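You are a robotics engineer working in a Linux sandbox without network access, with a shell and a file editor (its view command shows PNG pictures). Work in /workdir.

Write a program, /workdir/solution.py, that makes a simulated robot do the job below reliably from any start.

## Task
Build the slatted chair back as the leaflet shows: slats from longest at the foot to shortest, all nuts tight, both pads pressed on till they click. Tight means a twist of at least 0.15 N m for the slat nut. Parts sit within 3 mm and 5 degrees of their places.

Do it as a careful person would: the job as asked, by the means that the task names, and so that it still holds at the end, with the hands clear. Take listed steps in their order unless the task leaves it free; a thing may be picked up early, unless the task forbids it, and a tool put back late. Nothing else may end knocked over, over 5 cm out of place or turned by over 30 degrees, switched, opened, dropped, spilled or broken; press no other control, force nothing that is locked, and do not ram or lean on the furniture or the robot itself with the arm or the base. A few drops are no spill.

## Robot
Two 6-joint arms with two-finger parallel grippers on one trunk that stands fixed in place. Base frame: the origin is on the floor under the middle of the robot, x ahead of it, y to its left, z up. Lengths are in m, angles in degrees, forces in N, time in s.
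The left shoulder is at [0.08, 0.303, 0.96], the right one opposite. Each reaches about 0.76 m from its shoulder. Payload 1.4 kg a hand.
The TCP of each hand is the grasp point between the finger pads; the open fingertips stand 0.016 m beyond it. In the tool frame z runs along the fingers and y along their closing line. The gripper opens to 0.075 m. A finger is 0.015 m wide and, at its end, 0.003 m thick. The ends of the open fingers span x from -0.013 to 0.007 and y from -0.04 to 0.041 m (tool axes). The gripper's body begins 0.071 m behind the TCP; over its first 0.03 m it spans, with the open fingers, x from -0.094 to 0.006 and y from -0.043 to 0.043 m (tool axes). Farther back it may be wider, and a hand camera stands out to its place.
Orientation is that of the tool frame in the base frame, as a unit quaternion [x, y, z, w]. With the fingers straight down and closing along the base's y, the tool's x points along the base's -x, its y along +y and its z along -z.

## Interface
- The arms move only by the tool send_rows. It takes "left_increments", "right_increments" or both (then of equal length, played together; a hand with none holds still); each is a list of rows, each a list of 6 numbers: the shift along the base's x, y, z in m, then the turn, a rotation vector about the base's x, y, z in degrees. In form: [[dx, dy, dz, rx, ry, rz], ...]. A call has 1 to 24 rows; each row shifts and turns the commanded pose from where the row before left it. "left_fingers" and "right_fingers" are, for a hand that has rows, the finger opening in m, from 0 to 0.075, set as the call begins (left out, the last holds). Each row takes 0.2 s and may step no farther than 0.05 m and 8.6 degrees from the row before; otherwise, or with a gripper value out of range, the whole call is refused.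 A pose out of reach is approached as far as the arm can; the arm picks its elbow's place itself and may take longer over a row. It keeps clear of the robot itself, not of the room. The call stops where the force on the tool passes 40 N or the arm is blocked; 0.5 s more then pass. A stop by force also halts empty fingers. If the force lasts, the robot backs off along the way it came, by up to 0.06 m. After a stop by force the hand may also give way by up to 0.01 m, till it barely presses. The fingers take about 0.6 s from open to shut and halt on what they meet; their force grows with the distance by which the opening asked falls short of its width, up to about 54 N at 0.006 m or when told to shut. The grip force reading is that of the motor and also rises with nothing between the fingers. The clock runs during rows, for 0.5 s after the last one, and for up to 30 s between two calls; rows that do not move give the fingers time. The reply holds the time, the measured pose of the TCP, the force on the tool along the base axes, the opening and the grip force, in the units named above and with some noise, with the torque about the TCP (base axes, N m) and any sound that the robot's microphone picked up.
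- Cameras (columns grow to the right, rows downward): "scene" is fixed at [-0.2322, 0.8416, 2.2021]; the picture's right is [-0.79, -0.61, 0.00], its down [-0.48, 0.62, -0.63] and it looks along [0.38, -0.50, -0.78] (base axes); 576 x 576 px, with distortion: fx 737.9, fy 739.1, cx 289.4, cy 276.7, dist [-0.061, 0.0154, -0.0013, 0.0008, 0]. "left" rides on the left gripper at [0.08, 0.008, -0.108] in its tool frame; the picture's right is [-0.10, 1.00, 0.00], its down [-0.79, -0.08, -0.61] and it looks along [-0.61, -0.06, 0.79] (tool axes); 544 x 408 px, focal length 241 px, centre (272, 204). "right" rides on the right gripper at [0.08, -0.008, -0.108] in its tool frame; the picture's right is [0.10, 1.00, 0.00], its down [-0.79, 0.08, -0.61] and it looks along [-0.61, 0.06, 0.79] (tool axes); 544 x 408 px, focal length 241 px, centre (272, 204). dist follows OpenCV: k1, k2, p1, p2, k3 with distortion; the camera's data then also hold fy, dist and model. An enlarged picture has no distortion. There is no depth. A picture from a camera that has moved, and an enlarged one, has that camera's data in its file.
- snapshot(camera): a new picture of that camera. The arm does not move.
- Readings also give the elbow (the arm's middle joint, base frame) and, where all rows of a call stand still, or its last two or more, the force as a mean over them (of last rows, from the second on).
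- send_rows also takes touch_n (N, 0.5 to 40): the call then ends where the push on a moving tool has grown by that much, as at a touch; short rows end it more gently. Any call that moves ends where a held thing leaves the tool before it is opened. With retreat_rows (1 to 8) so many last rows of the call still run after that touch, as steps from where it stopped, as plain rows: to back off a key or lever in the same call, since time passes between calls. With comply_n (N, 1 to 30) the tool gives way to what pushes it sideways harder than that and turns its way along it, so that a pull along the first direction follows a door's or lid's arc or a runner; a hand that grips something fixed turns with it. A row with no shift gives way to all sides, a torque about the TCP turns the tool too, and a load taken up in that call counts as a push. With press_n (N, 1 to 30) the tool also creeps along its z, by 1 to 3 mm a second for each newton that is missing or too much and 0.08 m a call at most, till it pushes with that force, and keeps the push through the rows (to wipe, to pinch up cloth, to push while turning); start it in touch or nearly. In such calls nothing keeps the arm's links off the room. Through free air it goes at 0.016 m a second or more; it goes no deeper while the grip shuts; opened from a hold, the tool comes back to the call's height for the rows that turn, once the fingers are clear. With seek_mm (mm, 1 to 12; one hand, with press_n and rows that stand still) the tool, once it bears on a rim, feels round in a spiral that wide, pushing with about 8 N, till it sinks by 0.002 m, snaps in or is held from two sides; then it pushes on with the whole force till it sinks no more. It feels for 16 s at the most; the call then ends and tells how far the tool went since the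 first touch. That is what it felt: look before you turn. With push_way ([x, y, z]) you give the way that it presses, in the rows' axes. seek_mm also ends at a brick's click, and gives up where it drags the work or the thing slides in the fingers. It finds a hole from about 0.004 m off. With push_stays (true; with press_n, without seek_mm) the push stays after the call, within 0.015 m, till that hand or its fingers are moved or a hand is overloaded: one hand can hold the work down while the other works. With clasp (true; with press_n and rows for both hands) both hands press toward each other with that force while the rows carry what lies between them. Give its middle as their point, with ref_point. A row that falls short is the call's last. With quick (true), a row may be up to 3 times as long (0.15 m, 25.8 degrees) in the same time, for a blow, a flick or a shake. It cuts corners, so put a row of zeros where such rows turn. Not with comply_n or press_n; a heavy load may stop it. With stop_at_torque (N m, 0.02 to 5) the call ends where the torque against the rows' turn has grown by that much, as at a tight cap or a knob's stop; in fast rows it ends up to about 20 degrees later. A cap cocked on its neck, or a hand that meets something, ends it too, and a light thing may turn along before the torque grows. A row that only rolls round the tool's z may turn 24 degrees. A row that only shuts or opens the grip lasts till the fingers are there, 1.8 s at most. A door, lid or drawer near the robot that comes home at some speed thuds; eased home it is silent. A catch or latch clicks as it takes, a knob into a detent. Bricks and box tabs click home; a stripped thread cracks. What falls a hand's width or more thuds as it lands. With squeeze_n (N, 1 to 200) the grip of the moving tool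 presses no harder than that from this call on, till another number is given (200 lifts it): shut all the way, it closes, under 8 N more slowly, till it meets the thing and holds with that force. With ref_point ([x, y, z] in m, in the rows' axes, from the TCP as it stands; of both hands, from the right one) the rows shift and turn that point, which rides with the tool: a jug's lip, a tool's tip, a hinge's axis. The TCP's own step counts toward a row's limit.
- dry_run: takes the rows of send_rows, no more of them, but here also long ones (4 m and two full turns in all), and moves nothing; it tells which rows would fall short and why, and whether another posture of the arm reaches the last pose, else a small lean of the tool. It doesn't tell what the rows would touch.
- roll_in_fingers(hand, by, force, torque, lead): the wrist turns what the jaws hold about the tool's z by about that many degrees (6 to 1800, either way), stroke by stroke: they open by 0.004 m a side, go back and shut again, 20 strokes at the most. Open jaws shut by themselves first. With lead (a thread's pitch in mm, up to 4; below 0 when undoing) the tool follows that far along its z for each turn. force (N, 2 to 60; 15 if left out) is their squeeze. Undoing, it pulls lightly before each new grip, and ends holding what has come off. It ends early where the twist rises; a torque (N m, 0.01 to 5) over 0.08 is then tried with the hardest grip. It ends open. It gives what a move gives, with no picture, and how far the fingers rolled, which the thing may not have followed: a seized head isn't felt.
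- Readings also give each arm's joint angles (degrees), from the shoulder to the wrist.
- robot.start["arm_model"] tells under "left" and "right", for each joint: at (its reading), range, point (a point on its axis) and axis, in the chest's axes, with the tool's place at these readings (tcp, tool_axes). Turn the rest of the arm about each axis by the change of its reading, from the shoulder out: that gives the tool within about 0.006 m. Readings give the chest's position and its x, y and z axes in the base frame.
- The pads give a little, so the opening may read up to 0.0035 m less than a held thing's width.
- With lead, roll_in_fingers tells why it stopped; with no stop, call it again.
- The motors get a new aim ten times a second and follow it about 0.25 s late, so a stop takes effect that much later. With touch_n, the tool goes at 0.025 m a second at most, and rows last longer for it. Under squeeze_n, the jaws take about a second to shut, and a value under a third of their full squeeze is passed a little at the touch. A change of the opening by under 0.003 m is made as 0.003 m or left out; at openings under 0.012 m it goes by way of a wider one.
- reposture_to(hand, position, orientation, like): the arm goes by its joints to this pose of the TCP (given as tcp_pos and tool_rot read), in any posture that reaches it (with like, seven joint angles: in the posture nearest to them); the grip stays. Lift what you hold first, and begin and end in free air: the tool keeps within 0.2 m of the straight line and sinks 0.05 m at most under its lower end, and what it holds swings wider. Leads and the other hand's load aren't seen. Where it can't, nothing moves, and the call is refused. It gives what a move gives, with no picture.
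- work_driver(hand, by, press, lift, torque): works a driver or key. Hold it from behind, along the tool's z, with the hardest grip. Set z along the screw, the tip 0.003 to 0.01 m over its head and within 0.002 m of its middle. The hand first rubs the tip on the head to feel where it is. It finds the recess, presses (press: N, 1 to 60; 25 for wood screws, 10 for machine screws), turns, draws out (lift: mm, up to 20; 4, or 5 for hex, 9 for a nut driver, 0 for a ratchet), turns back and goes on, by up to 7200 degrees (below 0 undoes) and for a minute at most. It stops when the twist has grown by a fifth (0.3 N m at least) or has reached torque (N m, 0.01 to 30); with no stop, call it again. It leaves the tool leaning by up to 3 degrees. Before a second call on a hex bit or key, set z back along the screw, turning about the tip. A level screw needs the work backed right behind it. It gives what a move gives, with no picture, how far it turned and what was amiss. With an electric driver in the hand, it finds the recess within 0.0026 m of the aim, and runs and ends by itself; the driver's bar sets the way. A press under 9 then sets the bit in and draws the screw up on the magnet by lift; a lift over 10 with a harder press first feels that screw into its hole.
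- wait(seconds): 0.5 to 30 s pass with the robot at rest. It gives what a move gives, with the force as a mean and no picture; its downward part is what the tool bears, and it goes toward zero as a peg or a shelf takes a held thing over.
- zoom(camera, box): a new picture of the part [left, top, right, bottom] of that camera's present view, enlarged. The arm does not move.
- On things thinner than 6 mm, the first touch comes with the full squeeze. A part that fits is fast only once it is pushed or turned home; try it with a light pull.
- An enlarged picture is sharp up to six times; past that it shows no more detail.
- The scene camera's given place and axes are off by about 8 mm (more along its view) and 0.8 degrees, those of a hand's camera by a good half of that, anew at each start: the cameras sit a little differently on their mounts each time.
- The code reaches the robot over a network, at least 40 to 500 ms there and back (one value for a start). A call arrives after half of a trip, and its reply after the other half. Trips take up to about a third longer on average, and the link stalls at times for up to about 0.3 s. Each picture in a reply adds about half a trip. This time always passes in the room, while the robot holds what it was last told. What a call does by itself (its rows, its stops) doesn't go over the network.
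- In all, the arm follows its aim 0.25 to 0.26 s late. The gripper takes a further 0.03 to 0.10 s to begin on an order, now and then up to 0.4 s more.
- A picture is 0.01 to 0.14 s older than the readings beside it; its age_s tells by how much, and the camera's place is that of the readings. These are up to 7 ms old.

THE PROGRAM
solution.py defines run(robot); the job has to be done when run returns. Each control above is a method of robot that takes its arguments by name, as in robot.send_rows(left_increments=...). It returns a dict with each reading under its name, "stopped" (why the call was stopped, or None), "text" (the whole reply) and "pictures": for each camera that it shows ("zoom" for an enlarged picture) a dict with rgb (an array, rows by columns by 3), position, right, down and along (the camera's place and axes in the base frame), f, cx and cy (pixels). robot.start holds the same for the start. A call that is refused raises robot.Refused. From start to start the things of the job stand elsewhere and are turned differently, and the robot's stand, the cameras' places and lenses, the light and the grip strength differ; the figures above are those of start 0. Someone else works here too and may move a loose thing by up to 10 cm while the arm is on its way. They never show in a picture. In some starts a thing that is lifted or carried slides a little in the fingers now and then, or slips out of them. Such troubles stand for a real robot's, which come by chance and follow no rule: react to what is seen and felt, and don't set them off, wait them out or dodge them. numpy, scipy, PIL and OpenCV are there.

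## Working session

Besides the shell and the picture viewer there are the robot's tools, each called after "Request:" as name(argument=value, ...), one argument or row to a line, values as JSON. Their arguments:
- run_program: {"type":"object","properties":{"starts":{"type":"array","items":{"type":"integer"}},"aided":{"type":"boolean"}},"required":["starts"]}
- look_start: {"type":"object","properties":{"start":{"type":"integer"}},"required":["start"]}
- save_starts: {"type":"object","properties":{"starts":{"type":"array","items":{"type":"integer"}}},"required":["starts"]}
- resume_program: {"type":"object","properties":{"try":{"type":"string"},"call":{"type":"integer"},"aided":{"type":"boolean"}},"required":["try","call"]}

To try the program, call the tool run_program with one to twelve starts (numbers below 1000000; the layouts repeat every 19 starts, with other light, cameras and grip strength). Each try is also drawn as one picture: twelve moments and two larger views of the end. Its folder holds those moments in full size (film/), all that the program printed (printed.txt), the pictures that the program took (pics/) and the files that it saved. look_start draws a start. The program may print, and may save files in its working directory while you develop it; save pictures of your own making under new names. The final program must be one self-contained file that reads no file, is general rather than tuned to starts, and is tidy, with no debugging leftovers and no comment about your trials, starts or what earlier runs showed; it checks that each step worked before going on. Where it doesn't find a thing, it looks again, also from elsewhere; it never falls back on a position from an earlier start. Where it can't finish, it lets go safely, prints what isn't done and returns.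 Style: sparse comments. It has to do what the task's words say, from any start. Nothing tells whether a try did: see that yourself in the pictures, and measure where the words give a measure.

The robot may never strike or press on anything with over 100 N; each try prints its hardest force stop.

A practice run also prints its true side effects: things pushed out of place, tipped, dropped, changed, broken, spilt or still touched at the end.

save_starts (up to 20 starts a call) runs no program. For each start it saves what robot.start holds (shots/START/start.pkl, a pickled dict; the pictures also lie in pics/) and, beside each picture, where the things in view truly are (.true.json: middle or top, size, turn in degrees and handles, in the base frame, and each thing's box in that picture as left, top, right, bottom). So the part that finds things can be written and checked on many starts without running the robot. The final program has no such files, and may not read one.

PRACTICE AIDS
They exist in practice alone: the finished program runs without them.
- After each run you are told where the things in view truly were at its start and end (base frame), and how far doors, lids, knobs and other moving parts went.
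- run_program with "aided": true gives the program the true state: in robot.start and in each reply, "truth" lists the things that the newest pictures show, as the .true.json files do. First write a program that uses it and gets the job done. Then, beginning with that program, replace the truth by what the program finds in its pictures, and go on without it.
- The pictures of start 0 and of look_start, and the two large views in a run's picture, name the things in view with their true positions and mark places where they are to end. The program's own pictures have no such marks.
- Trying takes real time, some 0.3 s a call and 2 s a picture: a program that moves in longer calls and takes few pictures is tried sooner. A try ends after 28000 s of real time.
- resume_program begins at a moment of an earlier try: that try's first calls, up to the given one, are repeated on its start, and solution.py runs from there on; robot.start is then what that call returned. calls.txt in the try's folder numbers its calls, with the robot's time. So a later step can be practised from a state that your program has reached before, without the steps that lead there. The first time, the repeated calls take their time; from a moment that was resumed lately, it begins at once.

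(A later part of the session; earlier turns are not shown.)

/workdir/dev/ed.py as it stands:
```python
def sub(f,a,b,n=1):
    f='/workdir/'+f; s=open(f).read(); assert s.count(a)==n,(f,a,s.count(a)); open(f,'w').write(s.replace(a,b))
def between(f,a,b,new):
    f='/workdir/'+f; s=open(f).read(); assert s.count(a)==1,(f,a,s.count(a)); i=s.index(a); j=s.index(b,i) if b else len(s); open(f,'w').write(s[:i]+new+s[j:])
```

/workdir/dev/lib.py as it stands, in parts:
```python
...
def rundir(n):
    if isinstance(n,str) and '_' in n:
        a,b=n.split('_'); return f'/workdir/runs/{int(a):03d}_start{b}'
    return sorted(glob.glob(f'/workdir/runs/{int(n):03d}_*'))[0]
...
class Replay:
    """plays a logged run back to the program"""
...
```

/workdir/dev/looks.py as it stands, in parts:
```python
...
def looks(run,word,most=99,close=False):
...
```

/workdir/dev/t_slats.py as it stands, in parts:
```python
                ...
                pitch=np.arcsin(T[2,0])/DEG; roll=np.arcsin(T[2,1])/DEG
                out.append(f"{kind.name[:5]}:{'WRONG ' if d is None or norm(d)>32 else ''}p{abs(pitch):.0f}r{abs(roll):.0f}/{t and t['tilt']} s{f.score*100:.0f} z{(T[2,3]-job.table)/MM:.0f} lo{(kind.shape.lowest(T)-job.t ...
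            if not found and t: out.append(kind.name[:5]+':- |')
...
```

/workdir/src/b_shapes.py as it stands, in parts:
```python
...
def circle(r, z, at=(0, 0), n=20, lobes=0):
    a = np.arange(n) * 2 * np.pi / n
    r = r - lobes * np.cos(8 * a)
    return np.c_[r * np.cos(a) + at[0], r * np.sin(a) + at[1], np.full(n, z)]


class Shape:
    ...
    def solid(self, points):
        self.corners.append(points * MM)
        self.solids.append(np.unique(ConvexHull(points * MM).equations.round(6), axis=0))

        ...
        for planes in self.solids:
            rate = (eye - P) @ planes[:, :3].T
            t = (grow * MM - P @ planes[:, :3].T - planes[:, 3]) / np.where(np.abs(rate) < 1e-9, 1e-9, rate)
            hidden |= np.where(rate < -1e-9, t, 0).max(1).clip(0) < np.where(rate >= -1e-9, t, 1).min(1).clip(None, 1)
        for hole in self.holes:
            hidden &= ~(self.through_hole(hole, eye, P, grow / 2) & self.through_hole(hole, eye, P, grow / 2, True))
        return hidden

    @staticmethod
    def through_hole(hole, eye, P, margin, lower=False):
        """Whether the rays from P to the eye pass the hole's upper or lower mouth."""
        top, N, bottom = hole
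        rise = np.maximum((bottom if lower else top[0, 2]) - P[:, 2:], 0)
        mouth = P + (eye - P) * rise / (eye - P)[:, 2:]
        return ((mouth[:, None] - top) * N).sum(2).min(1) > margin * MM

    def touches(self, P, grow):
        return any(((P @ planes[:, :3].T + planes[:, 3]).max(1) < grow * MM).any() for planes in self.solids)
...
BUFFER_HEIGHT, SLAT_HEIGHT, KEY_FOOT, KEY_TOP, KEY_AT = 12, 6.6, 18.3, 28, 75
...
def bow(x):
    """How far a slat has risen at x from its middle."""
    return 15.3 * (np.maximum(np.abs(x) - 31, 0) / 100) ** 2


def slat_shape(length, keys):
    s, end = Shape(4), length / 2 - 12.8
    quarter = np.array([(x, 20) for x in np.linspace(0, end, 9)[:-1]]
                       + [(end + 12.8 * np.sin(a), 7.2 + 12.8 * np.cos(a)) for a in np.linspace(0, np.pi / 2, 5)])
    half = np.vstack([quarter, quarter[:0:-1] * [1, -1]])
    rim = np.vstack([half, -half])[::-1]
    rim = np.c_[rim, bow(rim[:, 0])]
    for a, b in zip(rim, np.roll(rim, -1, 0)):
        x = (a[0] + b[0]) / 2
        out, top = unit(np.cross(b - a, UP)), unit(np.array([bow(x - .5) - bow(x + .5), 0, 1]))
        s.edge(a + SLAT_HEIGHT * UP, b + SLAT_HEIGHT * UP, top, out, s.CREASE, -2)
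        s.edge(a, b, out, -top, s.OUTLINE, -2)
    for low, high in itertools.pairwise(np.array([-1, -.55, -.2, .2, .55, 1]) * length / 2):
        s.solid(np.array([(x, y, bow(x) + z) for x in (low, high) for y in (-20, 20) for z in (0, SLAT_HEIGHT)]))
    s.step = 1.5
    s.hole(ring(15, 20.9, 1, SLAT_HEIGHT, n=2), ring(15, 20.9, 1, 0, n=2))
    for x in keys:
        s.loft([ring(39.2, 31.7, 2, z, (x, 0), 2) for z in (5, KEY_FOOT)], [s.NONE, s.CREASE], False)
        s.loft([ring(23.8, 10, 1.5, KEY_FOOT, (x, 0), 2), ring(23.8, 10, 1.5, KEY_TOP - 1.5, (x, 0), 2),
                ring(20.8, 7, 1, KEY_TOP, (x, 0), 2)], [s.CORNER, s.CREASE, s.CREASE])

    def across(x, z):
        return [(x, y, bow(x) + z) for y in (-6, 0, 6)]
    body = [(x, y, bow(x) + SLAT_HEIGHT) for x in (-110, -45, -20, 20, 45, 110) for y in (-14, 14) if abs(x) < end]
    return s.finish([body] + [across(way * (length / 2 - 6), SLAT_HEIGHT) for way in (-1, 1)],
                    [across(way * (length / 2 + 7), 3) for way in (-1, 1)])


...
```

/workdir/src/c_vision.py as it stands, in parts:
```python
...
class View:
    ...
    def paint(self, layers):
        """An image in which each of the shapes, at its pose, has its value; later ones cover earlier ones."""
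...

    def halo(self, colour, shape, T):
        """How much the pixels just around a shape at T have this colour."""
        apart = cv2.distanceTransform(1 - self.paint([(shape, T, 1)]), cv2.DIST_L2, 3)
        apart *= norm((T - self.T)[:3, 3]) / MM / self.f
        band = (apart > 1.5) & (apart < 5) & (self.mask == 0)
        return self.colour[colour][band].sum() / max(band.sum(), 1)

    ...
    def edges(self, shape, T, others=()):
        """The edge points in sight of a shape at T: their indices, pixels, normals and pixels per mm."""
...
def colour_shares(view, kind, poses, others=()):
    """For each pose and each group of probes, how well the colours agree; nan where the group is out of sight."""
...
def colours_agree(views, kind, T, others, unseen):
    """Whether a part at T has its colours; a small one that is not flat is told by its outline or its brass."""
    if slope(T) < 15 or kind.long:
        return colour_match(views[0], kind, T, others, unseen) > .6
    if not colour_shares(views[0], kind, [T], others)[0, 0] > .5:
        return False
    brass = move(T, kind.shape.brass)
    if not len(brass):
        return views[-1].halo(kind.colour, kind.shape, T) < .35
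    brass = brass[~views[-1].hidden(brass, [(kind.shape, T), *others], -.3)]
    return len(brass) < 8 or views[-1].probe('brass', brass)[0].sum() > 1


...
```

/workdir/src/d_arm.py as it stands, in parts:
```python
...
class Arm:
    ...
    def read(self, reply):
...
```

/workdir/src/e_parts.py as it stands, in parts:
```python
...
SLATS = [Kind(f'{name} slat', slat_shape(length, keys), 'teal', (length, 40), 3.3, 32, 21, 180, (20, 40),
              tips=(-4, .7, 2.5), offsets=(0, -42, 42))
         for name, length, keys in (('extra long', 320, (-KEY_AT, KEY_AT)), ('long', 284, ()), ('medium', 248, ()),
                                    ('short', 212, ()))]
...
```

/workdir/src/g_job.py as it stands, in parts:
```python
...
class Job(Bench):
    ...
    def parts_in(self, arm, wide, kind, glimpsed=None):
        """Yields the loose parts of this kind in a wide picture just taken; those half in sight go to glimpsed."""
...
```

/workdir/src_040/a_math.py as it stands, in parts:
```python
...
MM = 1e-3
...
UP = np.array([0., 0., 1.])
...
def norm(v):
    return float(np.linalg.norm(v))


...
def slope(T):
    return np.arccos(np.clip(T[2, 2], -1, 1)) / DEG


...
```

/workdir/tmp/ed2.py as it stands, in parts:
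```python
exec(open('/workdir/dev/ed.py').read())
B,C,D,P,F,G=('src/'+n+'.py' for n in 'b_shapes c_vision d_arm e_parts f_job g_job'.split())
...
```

View /workdir/tmp/a.png

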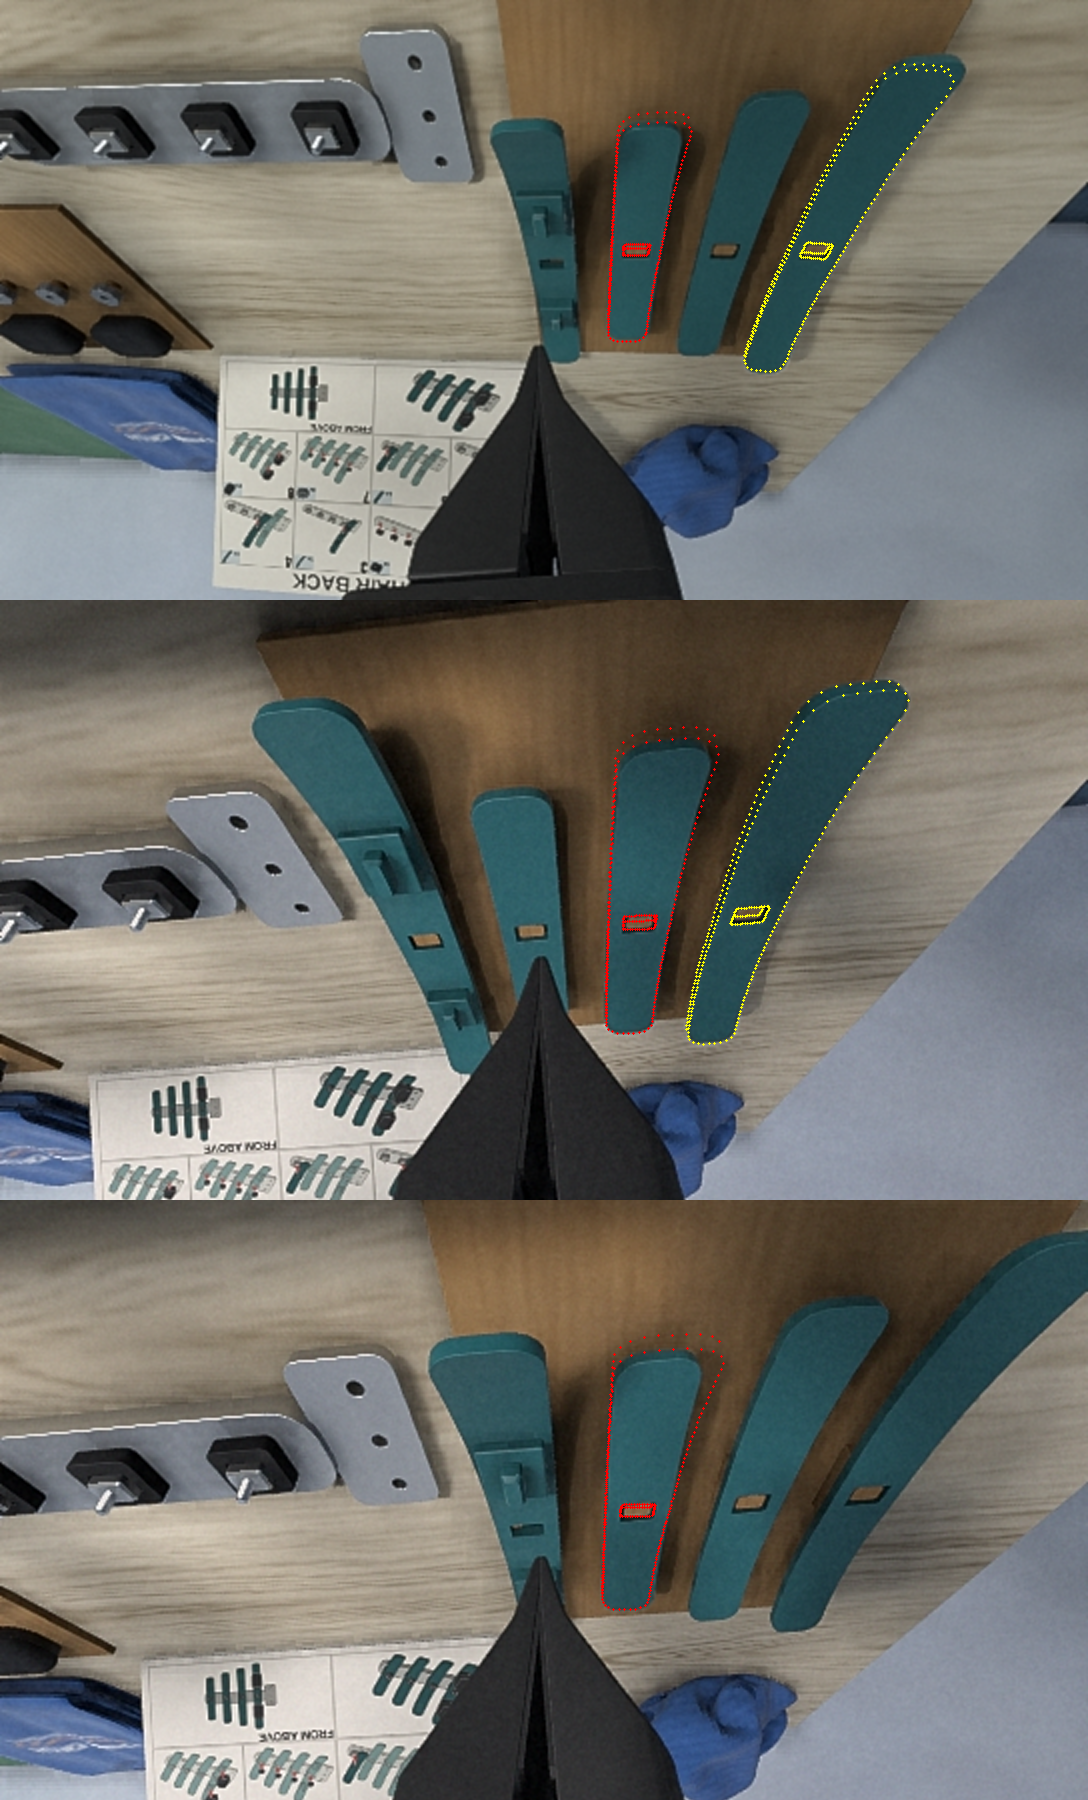

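```bash
cd /workdir; cat > tmp/e1.py <<'EOF'
exec(open('/workdir/dev/ed.py').read())
sub('src/b_shapes.py',"""        s.solid(np.array([(x, y, bow(x) + z) for x in (low, high) for y in (-20, 20) for z in (0, SLAT_HEIGHT)]))
""","""        cuts = [(x, y, bow(x)) for x in (low, high) for y in (-20, 20) if abs(x) < end]
        piece = np.vstack([cuts, rim[(rim[:, 0] > low - .1) & (rim[:, 0] < high + .1) & (np.abs(rim[:, 0]) > end - .1)]])
        s.solid(np.vstack([piece, piece + SLAT_HEIGHT * UP]))
""")
between('src/c_vision.py','    def halo(','    @staticmethod\n    def strength','''    def border(self, colour, shape, T):
        """How much of this colour is missing just inside the outline of a shape at T, and present just outside it."""
        inside, shares = self.paint([(shape, T, 1)]), []
        for side, wanted in ((inside, 1), (1 - inside, 0)):
            apart = cv2.distanceTransform(side, cv2.DIST_L2, 3) * norm((T - self.T)[:3, 3]) / MM / self.f
            band = (apart > 1.5) & (apart < 5) & (self.mask == 0)
            shares.append(np.abs(self.colour[colour][band] - wanted).sum() / max(band.sum(), 1))
        return shares

''')
sub('src/e_parts.py' if 'halo' in open('src/e_parts.py').read() else 'src/c_vision.py',"views[-1].halo(kind.colour, kind.shape, T) < .35","views[-1].border(kind.colour, kind.shape, T)[1] < .35")
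EOF
python3 tmp/e1.py; grep -n "halo\|def border\|def strength" src/*.py; cd dev; sed -i 's/ lo{(kind.shape.lowest(T)-job.table)\/MM:.0f} |/ lo{(kind.shape.lowest(T)-job.table)\/MM:.0f} b{"%.0f,%.0f"%tuple(100*np.array(wide.border("teal",kind.shape,T)))} |/; s/out.append(f"{kind.name\[:5\]}:{\x27WRONG \x27 if d is None or norm(d)>32 else \x27\x27}\(.*\)")$/out.append(f"""{kind.name[:5]}:{\x27WRONG \x27 if d is None or norm(d)>32 else \x27\x27}\1""")/' t_slats.py; grep -n "WRONG" t_slats.py; python3 --version
(MOST=8 WORD='extra long' python3 t_slats.py 40_42 40_49 > ../tmp/s1.txt 2>&1 &); MOST=10 python3 t_slats.py 40_51 40_47 > ../tmp/s2.txt 2>&1; sleep 5; cut -c1-290 ../tmp/s1.txt ../tmp/s2.txt | head -50
```

```text
src/c_vision.py:81:    def border(self, colour, shape, T):
src/c_vision.py:91:    def strength(step):
25:                out.append(f"""{kind.name[:5]}:{'WRONG ' if d is None or norm(d)>32 else ''}p{abs(pitch):.0f}r{abs(roll):.0f}/{t and t['tilt']} s{f.score*100:.0f} z{(T[2,3]-job.table)/MM:.0f} lo{(kind.shape.lowest(T)-job.table)/MM:.0f} b{"%.0f,%.0f"%tuple(100*np.array(wide.border("teal",kind.shape,T)))} |""")
Python 3.13.15
40_42 255 extra extra:p1r0/0 s71 z23 lo22 b1,0 | long :- | mediu:p3r10/0 s70 z12 lo6 b16,9 | short:p1r7/0 s75 z22 lo19 b1,0 | 21s
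40_42 269 extra extra:- | long :p2r23/0 s73 z-25 lo-34 b39,0 | long :p4r6/0 s64 z16 lo11 b48,1 | mediu:WRONG p8r20/0 s69 z-12 lo-26 b30,1 | mediu:p0r0/0 s64 z23 lo23 b21,2 | short:p2r11/0 s67 z8 lo3 b25,13 | 19s
40_42 272 extra extra:p14r2/13 s61 z25 lo8 b8,0 | long :- | mediu:- | short:p1r1/0 s74 z23 lo22 b3,0 | 12s
40_42 274 extra extra:- | long :- | mediu:- | short:p1r13/0 s72 z16 lo11 b11,16 | 15s
40_42 276 extra extra:- | long :- | mediu:- | short:- | 7s
40_42 278 extra extra:p14r1/13 s61 z26 lo8 b7,0 | long :- | mediu:- | short:- | 10s
40_42 280 extra extra:- | long :p1r0/0 s74 z25 lo25 b7,0 | mediu:WRONG p5r23/0 s69 z-23 lo-34 b15,31 | mediu:p1r1/0 s70 z23 lo22 b1,0 | short:p0r1/0 s63 z22 lo21 b2,0 | 13s
40_42 283 extra extra:- | long :- | mediu:- | short:- | 5s
40_49 239 extra extra:p0r1/0 s70 z22 lo22 b27,3 | long :p0r1/0 s71 z21 lo20 b24,2 | mediu:p1r0/0 s73 z24 lo24 b22,3 | short:- | 14s
40_49 255 extra extra:p14r2/13 s61 z27 lo10 b34,0 | long :WRONG p14r1/0 s66 z20 lo2 b40,7 | long :p2r7/0 s64 z5 lo2 b15,12 | mediu:p1r1/0 s69 z22 lo22 b22,1 | short:p1r0/0 s73 z24 lo24 b20,6 | 17s
40_49 257 extra extra:- | long :- | mediu:- | short:- | 5s
40_49 259 extra extra:- | long :WRONG p6r15/0 s67 z-6 lo-17 b21,5 | long :p5r4/0 s61 z-5 lo-10 b20,4 | mediu:WRONG p9r11/0 s62 z10 lo-3 b27,5 | mediu:p0r1/0 s63 z19 lo19 b25,0 | short:p0r1/0 s67 z19 lo19 b23,1 | 16s
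40_49 261 extra extra:- | long :- | mediu:WRONG p10r2/0 s65 z22 lo12 b32,2 | short:p1r0/0 s75 z24 lo23 b15,4 | 11s
40_51 245 extra extra:- | long :WRONG p6r4/0 s68 z20 lo14 b24,0 | long :p0r0/0 s69 z24 lo24 b4,0 | mediu:p1r1/0 s72 z25 lo24 b1,0 | short:- | 17s
40_51 249 extra extra:- | long :p0r0/0 s79 z24 lo23 b1,0 | mediu:- | short:- | 10s
40_51 253 extra extra:p0r1/0 s74 z23 lo23 b1,0 | long :- | mediu:- | short:p0r0/0 s84 z23 lo23 b0,4 | 9s
40_51 267 extra extra:- | long :WRONG p13r5/0 s62 z21 lo5 b39,3 | mediu:p0r0/0 s63 z23 lo23 b0,0 | short:p1r1/0 s73 z24 lo24 b1,0 | 16s
40_51 270 extra extra:p12r2/11 s70 z28 lo14 b7,0 | long :- | mediu:- | short:p1r0/0 s81 z24 lo24 b2,0 | 10s
40_51 272 extra extra:p12r2/11 s63 z28 lo13 b3,0 | long :- | mediu:WRONG p10r0/0 s63 z24 lo14 b23,2 | mediu:p0r5/0 s66 z18 lo16 b20,3 | short:p1r0/0 s76 z24 lo24 b3,0 | 15s
40_51 274 extra extra:p12r1/11 s66 z25 lo12 b16,1 | long :p0r1/0 s72 z22 lo22 b14,2 | mediu:p0r0/0 s71 z24 lo23 b13,1 | short:- | 14s
40_51 276 extra extra:- | long :p0r0/0 s69 z22 lo22 b0,0 | mediu:p0r0/0 s69 z23 lo23 b0,0 | short:- | 12s
40_51 279 extra extra:p12r1/11 s73 z28 lo14 b25,1 | long :- | mediu:- | short:p0r0/0 s76 z23 lo22 b1,0 | 11s
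40_51 313 long  long :WRONG p5r5/0 s66 z21 lo15 b29,0 | long :p0r0/0 s63 z22 lo22 b1,0 | mediu:p0r1/0 s75 z24 lo24 b1,0 | short:- | 9s
40_47 288 extra extra:p0r0/0 s69 z23 lo23 b6,0 | long :p0r0/0 s62 z18 lo18 b25,0 | long :WRONG p5r19/0 s70 z-19 lo-29 b32,1 | mediu:p0r0/0 s65 z20 lo19 b25,0 | short:p4r9/0 s70 z7 lo1 b14,10 | 14s
40_47 321 long  long :p0r0/0 s71 z20 lo20 b30,0 | long :WRONG p5r17/0 s68 z-20 lo-30 b19,5 | mediu:p0r0/0 s65 z19 lo19 b24,0 | short:p4r14/0 s71 z8 lo0 b16,8 | 10s
40_47 353 mediu mediu:p0r0/0 s72 z20 lo20 b27,0 | short:p4r13/0 s70 z7 lo-1 b19,9 | 5s
40_47 370 mediu mediu:p14r3/13 s72 z27 lo9 b27,0 | short:- | 5s
40_47 407 short short:p0r0/0 s75 z21 lo21 b23,0 | 1s
40_47 446 extra  0s
40_47 824 long   0s
40_47 1091 mediu  0s
40_47 1348 short  0s
```

```bash
cd /workdir/dev; cat > t_teal.py <<'EOF'
from looks import *
import glob
runs=sys.argv[1:]
for run in runs:
  try:
    for n,job,arm,wide,step,now,off in looks(run,'extra long',1):
        logs = np.log(cv2.GaussianBlur(wide.rgb, (0, 0), .7) + 4)
        tint = np.dstack([logs[..., 2] - logs[..., 0], logs[..., 1] - logs[..., 0], logs[..., 1]])-wide.wood
        m=cv2.erode((wide.colour['teal']>.2).astype(np.uint8),np.ones((5,5)))>0
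        m&=wide.mask==0
        c,g,l=tint[m].T
        q=lambda v:'%.2f..%.2f..%.2f'%tuple(np.percentile(v,[5,50,95]))
        print(run,m.sum(),'green',q(g),'g-c/3',q(g-c/3),'c-g',q(c-g),'val',q(wide.colour['teal'][m]),'wood',wide.wood.round(2))
  except Exception as e: print(run,repr(e)[:80])
EOF
python3 t_teal.py 40_37 40_38 40_41 40_42 40_44 40_47 40_48 40_49 40_50 40_51 40_52 40_53 40_55 2>&1 | cut -c1-200; ls ../runs 2>/dev/null | tail -3; grep -n "def rundir" -A4 lib.py
```

```text
40_37 FileNotFoundError(2, 'No such file or directory')
40_38 12560 green 0.30..0.70..0.74 g-c/3 0.09..0.40..0.43 c-g 0.17..0.18..0.32 val 0.52..1.00..1.00 wood [-0.21 -0.06  5.  ]
40_41 12704 green 0.56..0.71..0.75 g-c/3 0.31..0.41..0.44 c-g 0.17..0.18..0.21 val 1.00..1.00..1.00 wood [-0.17 -0.04  4.87]
40_42 20995 green 0.28..0.68..0.73 g-c/3 0.08..0.40..0.43 c-g 0.16..0.17..0.32 val 0.42..1.00..1.00 wood [-0.16 -0.06  5.03]
40_44 9986 green 0.30..0.69..0.73 g-c/3 0.08..0.39..0.43 c-g 0.16..0.18..0.34 val 0.41..1.00..1.00 wood [-0.15 -0.04  5.1 ]
40_47 18372 green 0.28..0.70..0.76 g-c/3 0.08..0.41..0.44 c-g 0.16..0.18..0.32 val 0.41..1.00..1.00 wood [-0.2  -0.08  4.85]
40_48 16740 green 0.59..0.69..0.76 g-c/3 0.33..0.40..0.45 c-g 0.16..0.18..0.22 val 1.00..1.00..1.00 wood [-0.13 -0.03  4.98]
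40_49 9625 green 0.31..0.68..0.72 g-c/3 0.09..0.39..0.42 c-g 0.15..0.18..0.34 val 0.45..1.00..1.00 wood [-0.18 -0.04  5.09]
40_50 19052 green 0.50..0.57..0.63 g-c/3 0.28..0.33..0.36 c-g 0.14..0.15..0.18 val 1.00..1.00..1.00 wood [-0.29 -0.1   5.09]
40_51 17737 green 0.59..0.68..0.74 g-c/3 0.34..0.39..0.44 c-g 0.16..0.18..0.21 val 1.00..1.00..1.00 wood [-0.16 -0.06  5.  ]
40_52 17740 green 0.27..0.68..0.72 g-c/3 0.08..0.39..0.42 c-g 0.16..0.17..0.32 val 0.36..1.00..1.00 wood [-0.15 -0.06  5.21]
40_53 22776 green 0.28..0.68..0.73 g-c/3 0.08..0.39..0.43 c-g 0.16..0.17..0.32 val 0.44..1.00..1.00 wood [-0.07 -0.01  5.06]
40_55 19169 green 0.58..0.70..0.74 g-c/3 0.33..0.40..0.44 c-g 0.16..0.18..0.20 val 1.00..1.00..1.00 wood [-0.1  -0.    5.05]
040_start52
040_start53
040_start55
7:def rundir(n):
8-    if isinstance(n,str) and '_' in n:
9-        a,b=n.split('_'); return f'/workdir/runs/{int(a):03d}_start{b}'
10-    return sorted(glob.glob(f'/workdir/runs/{int(n):03d}_*'))[0]
11-def load(n):
```

```bash
cd /workdir/dev; cat > t_show.py <<'EOF'
"""t_show.py run:call:kindindex ... : overlay of found slats"""
from looks import *
G=Job.parts_in.__globals__
tiles=[]
for spec in sys.argv[1:]:
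    run,call,k=spec.split(':')
    for n,job,arm,wide,step,now,off in looks(run,'slat',40):
        if n!=int(call): continue
        kind=SLATS[int(k)]
        img=cv2.resize(np.clip(wide.rgb,0,255).astype(np.uint8),None,fx=2,fy=2,interpolation=cv2.INTER_CUBIC)
        m=np.dstack([wide.colour['teal']*255]*3).astype(np.uint8)
        for T,c in zip(job.parts_in(arm,wide,kind),[(255,0,0),(255,255,0),(255,0,255),(0,0,255)]):
            i,uv,_,_=wide.edges(kind.shape,T)
            for u,v in uv: cv2.circle(img,(int(2*u+1),int(2*v+1)),1,c,-1)
            m[...,0]=np.maximum(m[...,0]*0,wide.paint([(kind.shape,T,255)]))
            print(spec,c,slope(T),colour_shares(wide,kind,[T]).round(2))
        tiles+= [img[:500],cv2.resize(m,None,fx=2,fy=2,interpolation=cv2.INTER_NEAREST)[:500]]; break
out=np.vstack(tiles); cv2.imwrite('/workdir/tmp/a.png',out[...,::-1])
EOF
python3 t_show.py 40_49:239:1
```

```text
40_49:239:1 (255, 0, 0) 0.7704106806750178 [[1.   1.   1.   1.15 1.15]]
```

View /workdir/tmp/a.png

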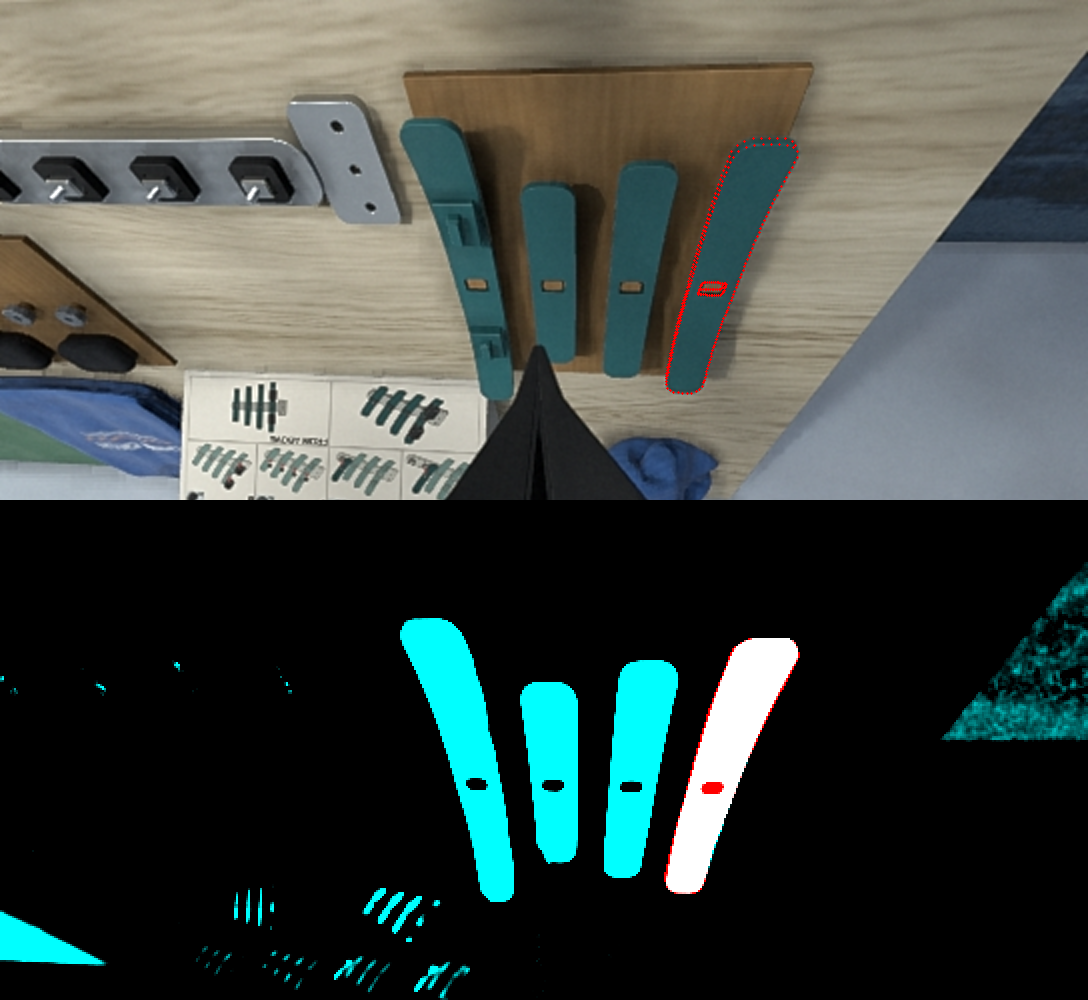

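```bash
cd /workdir; cat > tmp/e1.py <<'EOF'
exec(open('/workdir/dev/ed.py').read())
between('src/c_vision.py','    def border(','    @staticmethod\n    def strength','''    def border(self, colour, shape, T):
        """How much of this colour is missing just inside the outline of a shape at T, and present just outside it."""
        inside, scale, shares = self.paint([(shape, T, 1)]), self.f * MM / norm((T - self.T)[:3, 3]), []
        for side, wanted in ((inside, 1), (1 - inside, 0)):
            apart = cv2.distanceTransform(side, cv2.DIST_L2, 3) - 1.5
            band = (apart > scale / 2) & (apart < 4.5 * scale) & (self.mask == 0)
            shares.append(np.abs(self.colour[colour][band] - wanted).sum() / max(band.sum(), 1))
        return shares

''')
EOF
python3 tmp/e1.py; cd dev
(MOST=8 WORD='extra long' python3 t_slats.py 40_42 40_49 > ../tmp/s1.txt 2>&1 &); MOST=10 python3 t_slats.py 40_51 40_47 > ../tmp/s2.txt 2>&1; sleep 5; cat ../tmp/s1.txt ../tmp/s2.txt | tr '|' '\n' | grep ':.*p[0-9]' | sed 's/^.*\(extra\|long \|mediu\|short\):/\1:/' | awk '{w=($0~/WRONG/); print w, $0}' | sort | cut -c3-70 | column -c 200
```

```text
bash: column: command not found
```

```bash
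cd /workdir; cat > dev/col.sh <<'EOF'
cat /workdir/tmp/s1.txt /workdir/tmp/s2.txt | tr '|' '\n' | grep ':.*p[0-9]' | sed 's/^.*\(extra\|long \|mediu\|short\):/\1:/' | awk '{w=($0~/WRONG/); print w, $0}' | sort | cut -c3-70 | paste -d'|' - - -
EOF
bash dev/col.sh
```

```text
extra:p0r0/0 s69 z23 lo23 b3,0 |extra:p0r1/0 s70 z22 lo22 b0,0 |extra:p0r1/0 s74 z23 lo23 b0,0 
extra:p12r1/11 s66 z25 lo12 b0,0 |extra:p12r1/11 s73 z28 lo14 b1,0 |extra:p12r2/11 s63 z28 lo13 b0,0 
extra:p12r2/11 s70 z28 lo14 b3,0 |extra:p14r1/13 s61 z26 lo8 b1,0 |extra:p14r2/13 s60 z26 lo9 b2,0 
extra:p14r2/13 s61 z25 lo8 b4,0 |extra:p14r2/13 s61 z27 lo10 b2,0 |extra:p1r0/0 s71 z23 lo22 b0,0 
long :p0r0/0 s62 z18 lo18 b0,0 |long :p0r0/0 s63 z22 lo22 b0,0 |long :p0r0/0 s69 z22 lo22 b0,0 
long :p0r0/0 s69 z24 lo24 b1,0 |long :p0r0/0 s71 z20 lo20 b0,0 |long :p0r0/0 s79 z24 lo23 b0,0 
long :p0r1/0 s71 z21 lo20 b0,0 |long :p0r1/0 s72 z22 lo22 b0,0 |long :p1r0/0 s74 z25 lo25 b4,0 
long :p2r23/0 s73 z-25 lo-34 b3,0 |long :p2r7/0 s64 z5 lo2 b0,8 |long :p4r6/0 s64 z16 lo11 b9,0 
long :p5r4/0 s61 z-5 lo-10 b0,1 |mediu:p0r0/0 s63 z23 lo23 b0,0 |mediu:p0r0/0 s64 z23 lo23 b0,0 
mediu:p0r0/0 s65 z19 lo19 b0,0 |mediu:p0r0/0 s65 z20 lo19 b0,0 |mediu:p0r0/0 s69 z23 lo23 b0,0 
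mediu:p0r0/0 s71 z24 lo23 b0,0 |mediu:p0r0/0 s72 z20 lo20 b1,0 |mediu:p0r1/0 s63 z19 lo19 b0,0 
mediu:p0r1/0 s75 z24 lo24 b0,0 |mediu:p0r5/0 s66 z18 lo16 b0,0 |mediu:p14r3/13 s72 z27 lo9 b1,0 
mediu:p1r0/0 s73 z24 lo24 b0,0 |mediu:p1r1/0 s69 z22 lo22 b0,0 |mediu:p1r1/0 s70 z23 lo22 b0,0 
mediu:p1r1/0 s72 z25 lo24 b0,0 |mediu:p3r10/0 s70 z12 lo6 b1,5 |short:p0r0/0 s71 z21 lo21 b1,0 
short:p0r0/0 s75 z21 lo21 b1,0 |short:p0r0/0 s76 z23 lo22 b0,0 |short:p0r0/0 s84 z23 lo23 b0,2 
short:p0r1/0 s63 z22 lo21 b1,0 |short:p0r1/0 s67 z19 lo19 b1,0 |short:p1r0/0 s73 z24 lo24 b1,0 
short:p1r0/0 s75 z24 lo23 b1,0 |short:p1r0/0 s76 z24 lo24 b1,0 |short:p1r0/0 s81 z24 lo24 b1,0 
short:p1r1/0 s73 z24 lo24 b0,0 |short:p1r1/0 s74 z23 lo22 b1,0 |short:p1r13/0 s72 z16 lo11 b0,1 
short:p1r7/0 s75 z22 lo19 b0,0 |short:p2r11/0 s67 z8 lo3 b1,5 |short:p4r13/0 s70 z7 lo-1 b0,5 
short:p4r14/0 s71 z8 lo0 b0,3 |short:p4r9/0 s70 z7 lo1 b0,4 |long :WRONG p13r5/0 s62 z21 lo5 b32,1 
long :WRONG p14r1/0 s66 z20 lo2 b20,0 |long :WRONG p5r17/0 s68 z-20 lo-30 b3,0 |long :WRONG p5r19/0 s70 z-19 lo-29 b6,0 
long :WRONG p5r5/0 s66 z21 lo15 b21,0 |long :WRONG p6r15/0 s67 z-6 lo-17 b3,0 |long :WRONG p6r4/0 s68 z20 lo14 b20,0 
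mediu:WRONG p10r0/0 s63 z24 lo14 b19,0 |mediu:WRONG p10r2/0 s65 z22 lo12 b18,0 |mediu:WRONG p5r23/0 s69 z-23 lo-34 b4,16 
mediu:WRONG p8r20/0 s69 z-12 lo-26 b11,3 |mediu:WRONG p9r11/0 s62 z10 lo-3 b10,0 |
```

```bash
cd /workdir/dev; sed -n 1,80p lib.py | cut -c1-220; cat state.py | cut -c1-220 | head -30; df -h /workdir | tail -1; ls -d ../runs/040*
```

```text
"""offline helpers on the current src"""
import sys,glob,pickle,os,time
sys.path.insert(0,'/workdir/dev')
for _f in sorted(glob.glob('/workdir/src/*.py')): exec(compile(open(_f).read(),_f,'exec'))
np.set_printoptions(precision=2,suppress=True,linewidth=190)
UN=np.repeat([MM,DEG],3)
def rundir(n):
    if isinstance(n,str) and '_' in n:
        a,b=n.split('_'); return f'/workdir/runs/{int(a):03d}_start{b}'
    return sorted(glob.glob(f'/workdir/runs/{int(n):03d}_*'))[0]
def load(n):
    f=open(rundir(n)+'/log.pkl','rb'); L=[]
    while True:
        try: L.append(pickle.load(f))
        except Exception: break
    return L
def withrgb(n,i,r):
    out={}
    for c,p in (r.get('pictures') or {}).items():
        out[c]=p if 'rgb' in p else {**p,'rgb':cv2.imread(f'{rundir(n)}/pics/{i:03d}_{c}.png')[...,::-1]}
    return {**r,'pictures':out}
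def draw(view,items,others=(),scale=1,mask=True):
    im=view.rgb.copy()
    if mask: im[view.mask>0]=im[view.mask>0]*.6+[0,0,60]
    im=cv2.resize(im.astype(np.uint8),None,fx=scale,fy=scale,interpolation=cv2.INTER_CUBIC)
    for k,(sh,T) in enumerate(items):
        i,uv,n,_=view.edges(sh,T,others)
        for p in ((uv+.5)*scale-.5).round().astype(int): im[p[1],p[0]:p[0]+2]=[(255,0,0),(255,255,0),(0,255,0)][k%3]
    return im
def save(ims,cols=2,name='/workdir/tmp/a.png'):
    h=max(i.shape[0] for i in ims);w=max(i.shape[1] for i in ims)
    M=np.zeros((h*((len(ims)+cols-1)//cols),w*cols,3),np.uint8)
    for k,i in enumerate(ims): M[k//cols*h:k//cols*h+i.shape[0],k%cols*w:k%cols*w+i.shape[1]]=i
    cv2.imwrite(name,M[...,::-1])
class End(BaseException): pass
class Replay:
    """plays a logged run back to the program"""
    class Refused(Exception): pass
    def __init__(s,n,upto=10**9):
        s.L=load(n); s.n=0; s.upto=upto; d=rundir(n)+'/pics/'
        files=sorted((f for f in os.listdir(d) if f.endswith('.png') and not f.startswith('000_')),key=lambda f:int(f.split('_')[0]))
        calls=[i for i,(name,k,r) in enumerate(s.L) if i and r.get('pictures')]
        s.files={i:d+f for i,f in zip(calls,files[len(files)-len(calls):])}
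        s.start=s.last=s.L[0][2]
    def reply(s,i):
        r=s.L[i][2]
        if i in s.files: r={**r,'pictures':{c:{**p,'rgb':cv2.imread(s.files[i])[...,::-1]} for c,p in r['pictures'].items()}}
        return r
    def __getattr__(s,name):
        def call(**k):
            if s.n+1>=min(len(s.L),s.upto+1): raise End('log ends')
            if s.L[s.n+1][0]!=name: raise End(f'call {s.n+1}: logged {s.L[s.n+1][0]}, asked {name}')
            s.n+=1; s.last=s.reply(s.n); return s.last
        return call
def collect(run,names,upto=10**9):
    """replays a run with its own program; returns (call, method, job state, args) snapshots taken after the named Job methods"""
    import copy
    r=Replay(run,upto); G={}; src=open(rundir(run)+'/solution.py').read(); cwd=os.getcwd(); os.chdir('/workdir/tmp'); open('trace.txt','w'); out=[]
    exec(compile(src,'program.py','exec'),G)
    def hook(name):
        fn=getattr(G['Job'],name)
        def w(j,*a,**k):
            o=fn(j,*a,**k); arm=a[0] if a and hasattr(a[0],'tool') else None
            out.append(dict(n=r.n,name=name,args=a,spine=j.spine,table=j.table,tool=arm and arm.tool(),grip=arm and arm.grip,held=arm and arm.held and arm.held.name,fitted={s.name:T for s,T in j.fitted.items()}))
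            return o
        setattr(G['Job'],name,w)
    for n in names: hook(n)
    try: G['run'](r)
    except End: pass
    os.chdir(cwd)
    def conv(v):
        u=View.__new__(View); u.__dict__.update({k:x for k,x in vars(v).items() if k!='colour'}); return u
    for o in out: o['views']=[conv(v) for a in o['args'] if isinstance(a,list) for v in a]; del o['args']
    return out
"""job_at(run, call): the Job of the current src, in the state that the run had when it asked for call+1; its link replays on from there"""
from lib import *
def source(run):
    src=open(rundir(run)+'/solution.py').read(); m=re.search(r'^_STATE=(\{.*)$',src,re.M); off=eval(m[1],{'nan':np.nan,'inf':np.inf})['n'] if m else 0
    sts=[eval(l,{'nan':np.nan,'inf':np.inf}) for l in open(rundir(run)+'/checkpoints.txt')]
    for s in sts: s['n']-=off
    return (src.replace(m[0],'') if m else src).replace('_STATE=None','_STATE=_ST'),sts
def job_at(run,call):
    src,sts=source(run)
    st=[s for s in sts if s['n']<=call and not s['name'].startswith(('insert','tighten','click','recover'))][-1]
    r=Replay(run,call); r.n=st['n']
    i=max(i for i in range(r.n+1) if 'left_joint angles' in r.L[i][2]); r.start=r.last=r.L[i][2]
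    G={'_ST':st}
    cwd=os.getcwd(); os.chdir('/workdir/tmp'); open('trace.txt','w'); exec(compile(src,'program.py','exec'),G)
    try: G['run'](r)
    except End as e: print('replayed to',r.n,e)
    os.chdir(cwd); old=G['_G']['job']; r.upto=10**9
    r.start={**old.link.reply,**old._model}; job=Job(r); H={}
    exec(open('/workdir/dev/drv.py').read().split('def _checkpoint')[0],globals(),H); globals().update(H)
    for k,v in vars(old).items():
        if k not in('link','arms','left','right','steps','_model','random'): setattr(job,k,_back(G['_plain'](v),job))
    for a,b in zip(job.arms,old.arms):
        for k,v in vars(b).items():
            if k not in('link','chain'): setattr(a,k,_back(G['_plain'](v),job))
    return job,r
def view_at(job,r,arm,i):
    p=r.reply(i)['pictures']; return View(next(iter(p.values())),arm)
def collect_from(run,checkpoint,method,upto=10**9):
    """replays from a checkpoint; returns the state before each call of a Job method(arm, views)"""
    src,sts=source(run)
/dev/vda        252G  9.1G   73G  12% /
../runs/040_start38
../runs/040_start41
../runs/040_start42
../runs/040_start44
../runs/040_start47
../runs/040_start48
../runs/040_start49
../runs/040_start50
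../runs/040_start51
../runs/040_start52
../runs/040_start53
../runs/040_start55
```

```bash
cd /workdir/dev; mkdir -p ../reg; cat > mkreg.py <<'EOF'
"""mkreg.py run... : replays runs with their own program and stores the inputs of every recognise call, with the truth"""
import sys,pickle,io,contextlib
exec(open('/workdir/dev/lib.py').read())
for run_ in sys.argv[1:]:
    t0=time.time(); r=Replay(run_); G={}; src=open(rundir(run_)+'/solution.py').read(); d=f'/workdir/tmp/w{os.getpid()}'; os.makedirs(d,exist_ok=True); os.chdir(d); open('trace.txt','w')
    exec(compile(src,'program.py','exec'),G); out=[]
    pic=G['Arm'].picture
    def picture(a,*x,**k):
        w=a.wood.copy(); v=pic(a,*x,**k); v.n=r.n; v.wood0=w; return v
    G['Arm'].picture=picture
    names={id(k.shape):k.name for k in [G['SPINE'],G['BUFFER'],G['NUT'],G['PAD']]+G['SLATS']}
    f0=G['recognise']
    def rec(views,kind,T,reach,others=(),fresh=False):
        f=f0(views,kind,T,reach,others,fresh); fr=sys._getframe(1)
        while fr.f_code.co_name not in('pick','sits','parts_in'): fr=fr.f_back
        out.append(dict(run=run_,by=fr.f_code.co_name,n=r.n,kind=kind.name,T=T,reach=reach,fresh=fresh,others=[(names[id(s)],U) for s,U in others],
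            views=[dict(file=r.files[v.n],n=v.n,f=v.f,centre=v.centre,T=v.T,wood=v.wood0,mask=cv2.imencode('.png',v.mask)[1]) for v in views],
            old=f and (f.T,f.score),truth=r.L[views[0].n][2].get('truth',[]),
            spine=next(t for i in range(r.n,-1,-1) for t in r.L[i][2].get('truth',[]) if 'spine' in t['name'])))
        return f
    G['recognise']=rec
    try:
        with contextlib.redirect_stdout(io.StringIO()): G['run'](r)
    except End as e: print(e)
    pickle.dump(out,open(f'/workdir/reg/{run_}.pkl','wb')); print(run_,len(out),r.n,len(r.L),'%.0fs'%(time.time()-t0),flush=True)
EOF
export OMP_NUM_THREADS=1 OPENBLAS_NUM_THREADS=1
nohup python3 mkreg.py 40_55 40_42 40_47 40_38 40_41 40_44 > ../tmp/m1.txt 2>&1 &
nohup python3 mkreg.py 40_53 40_49 40_51 40_52 40_48 40_50 > ../tmp/m2.txt 2>&1 &
sleep 240; cat ../tmp/m1.txt ../tmp/m2.txt
```

```text
40_53 53 1786 1787 85s
```

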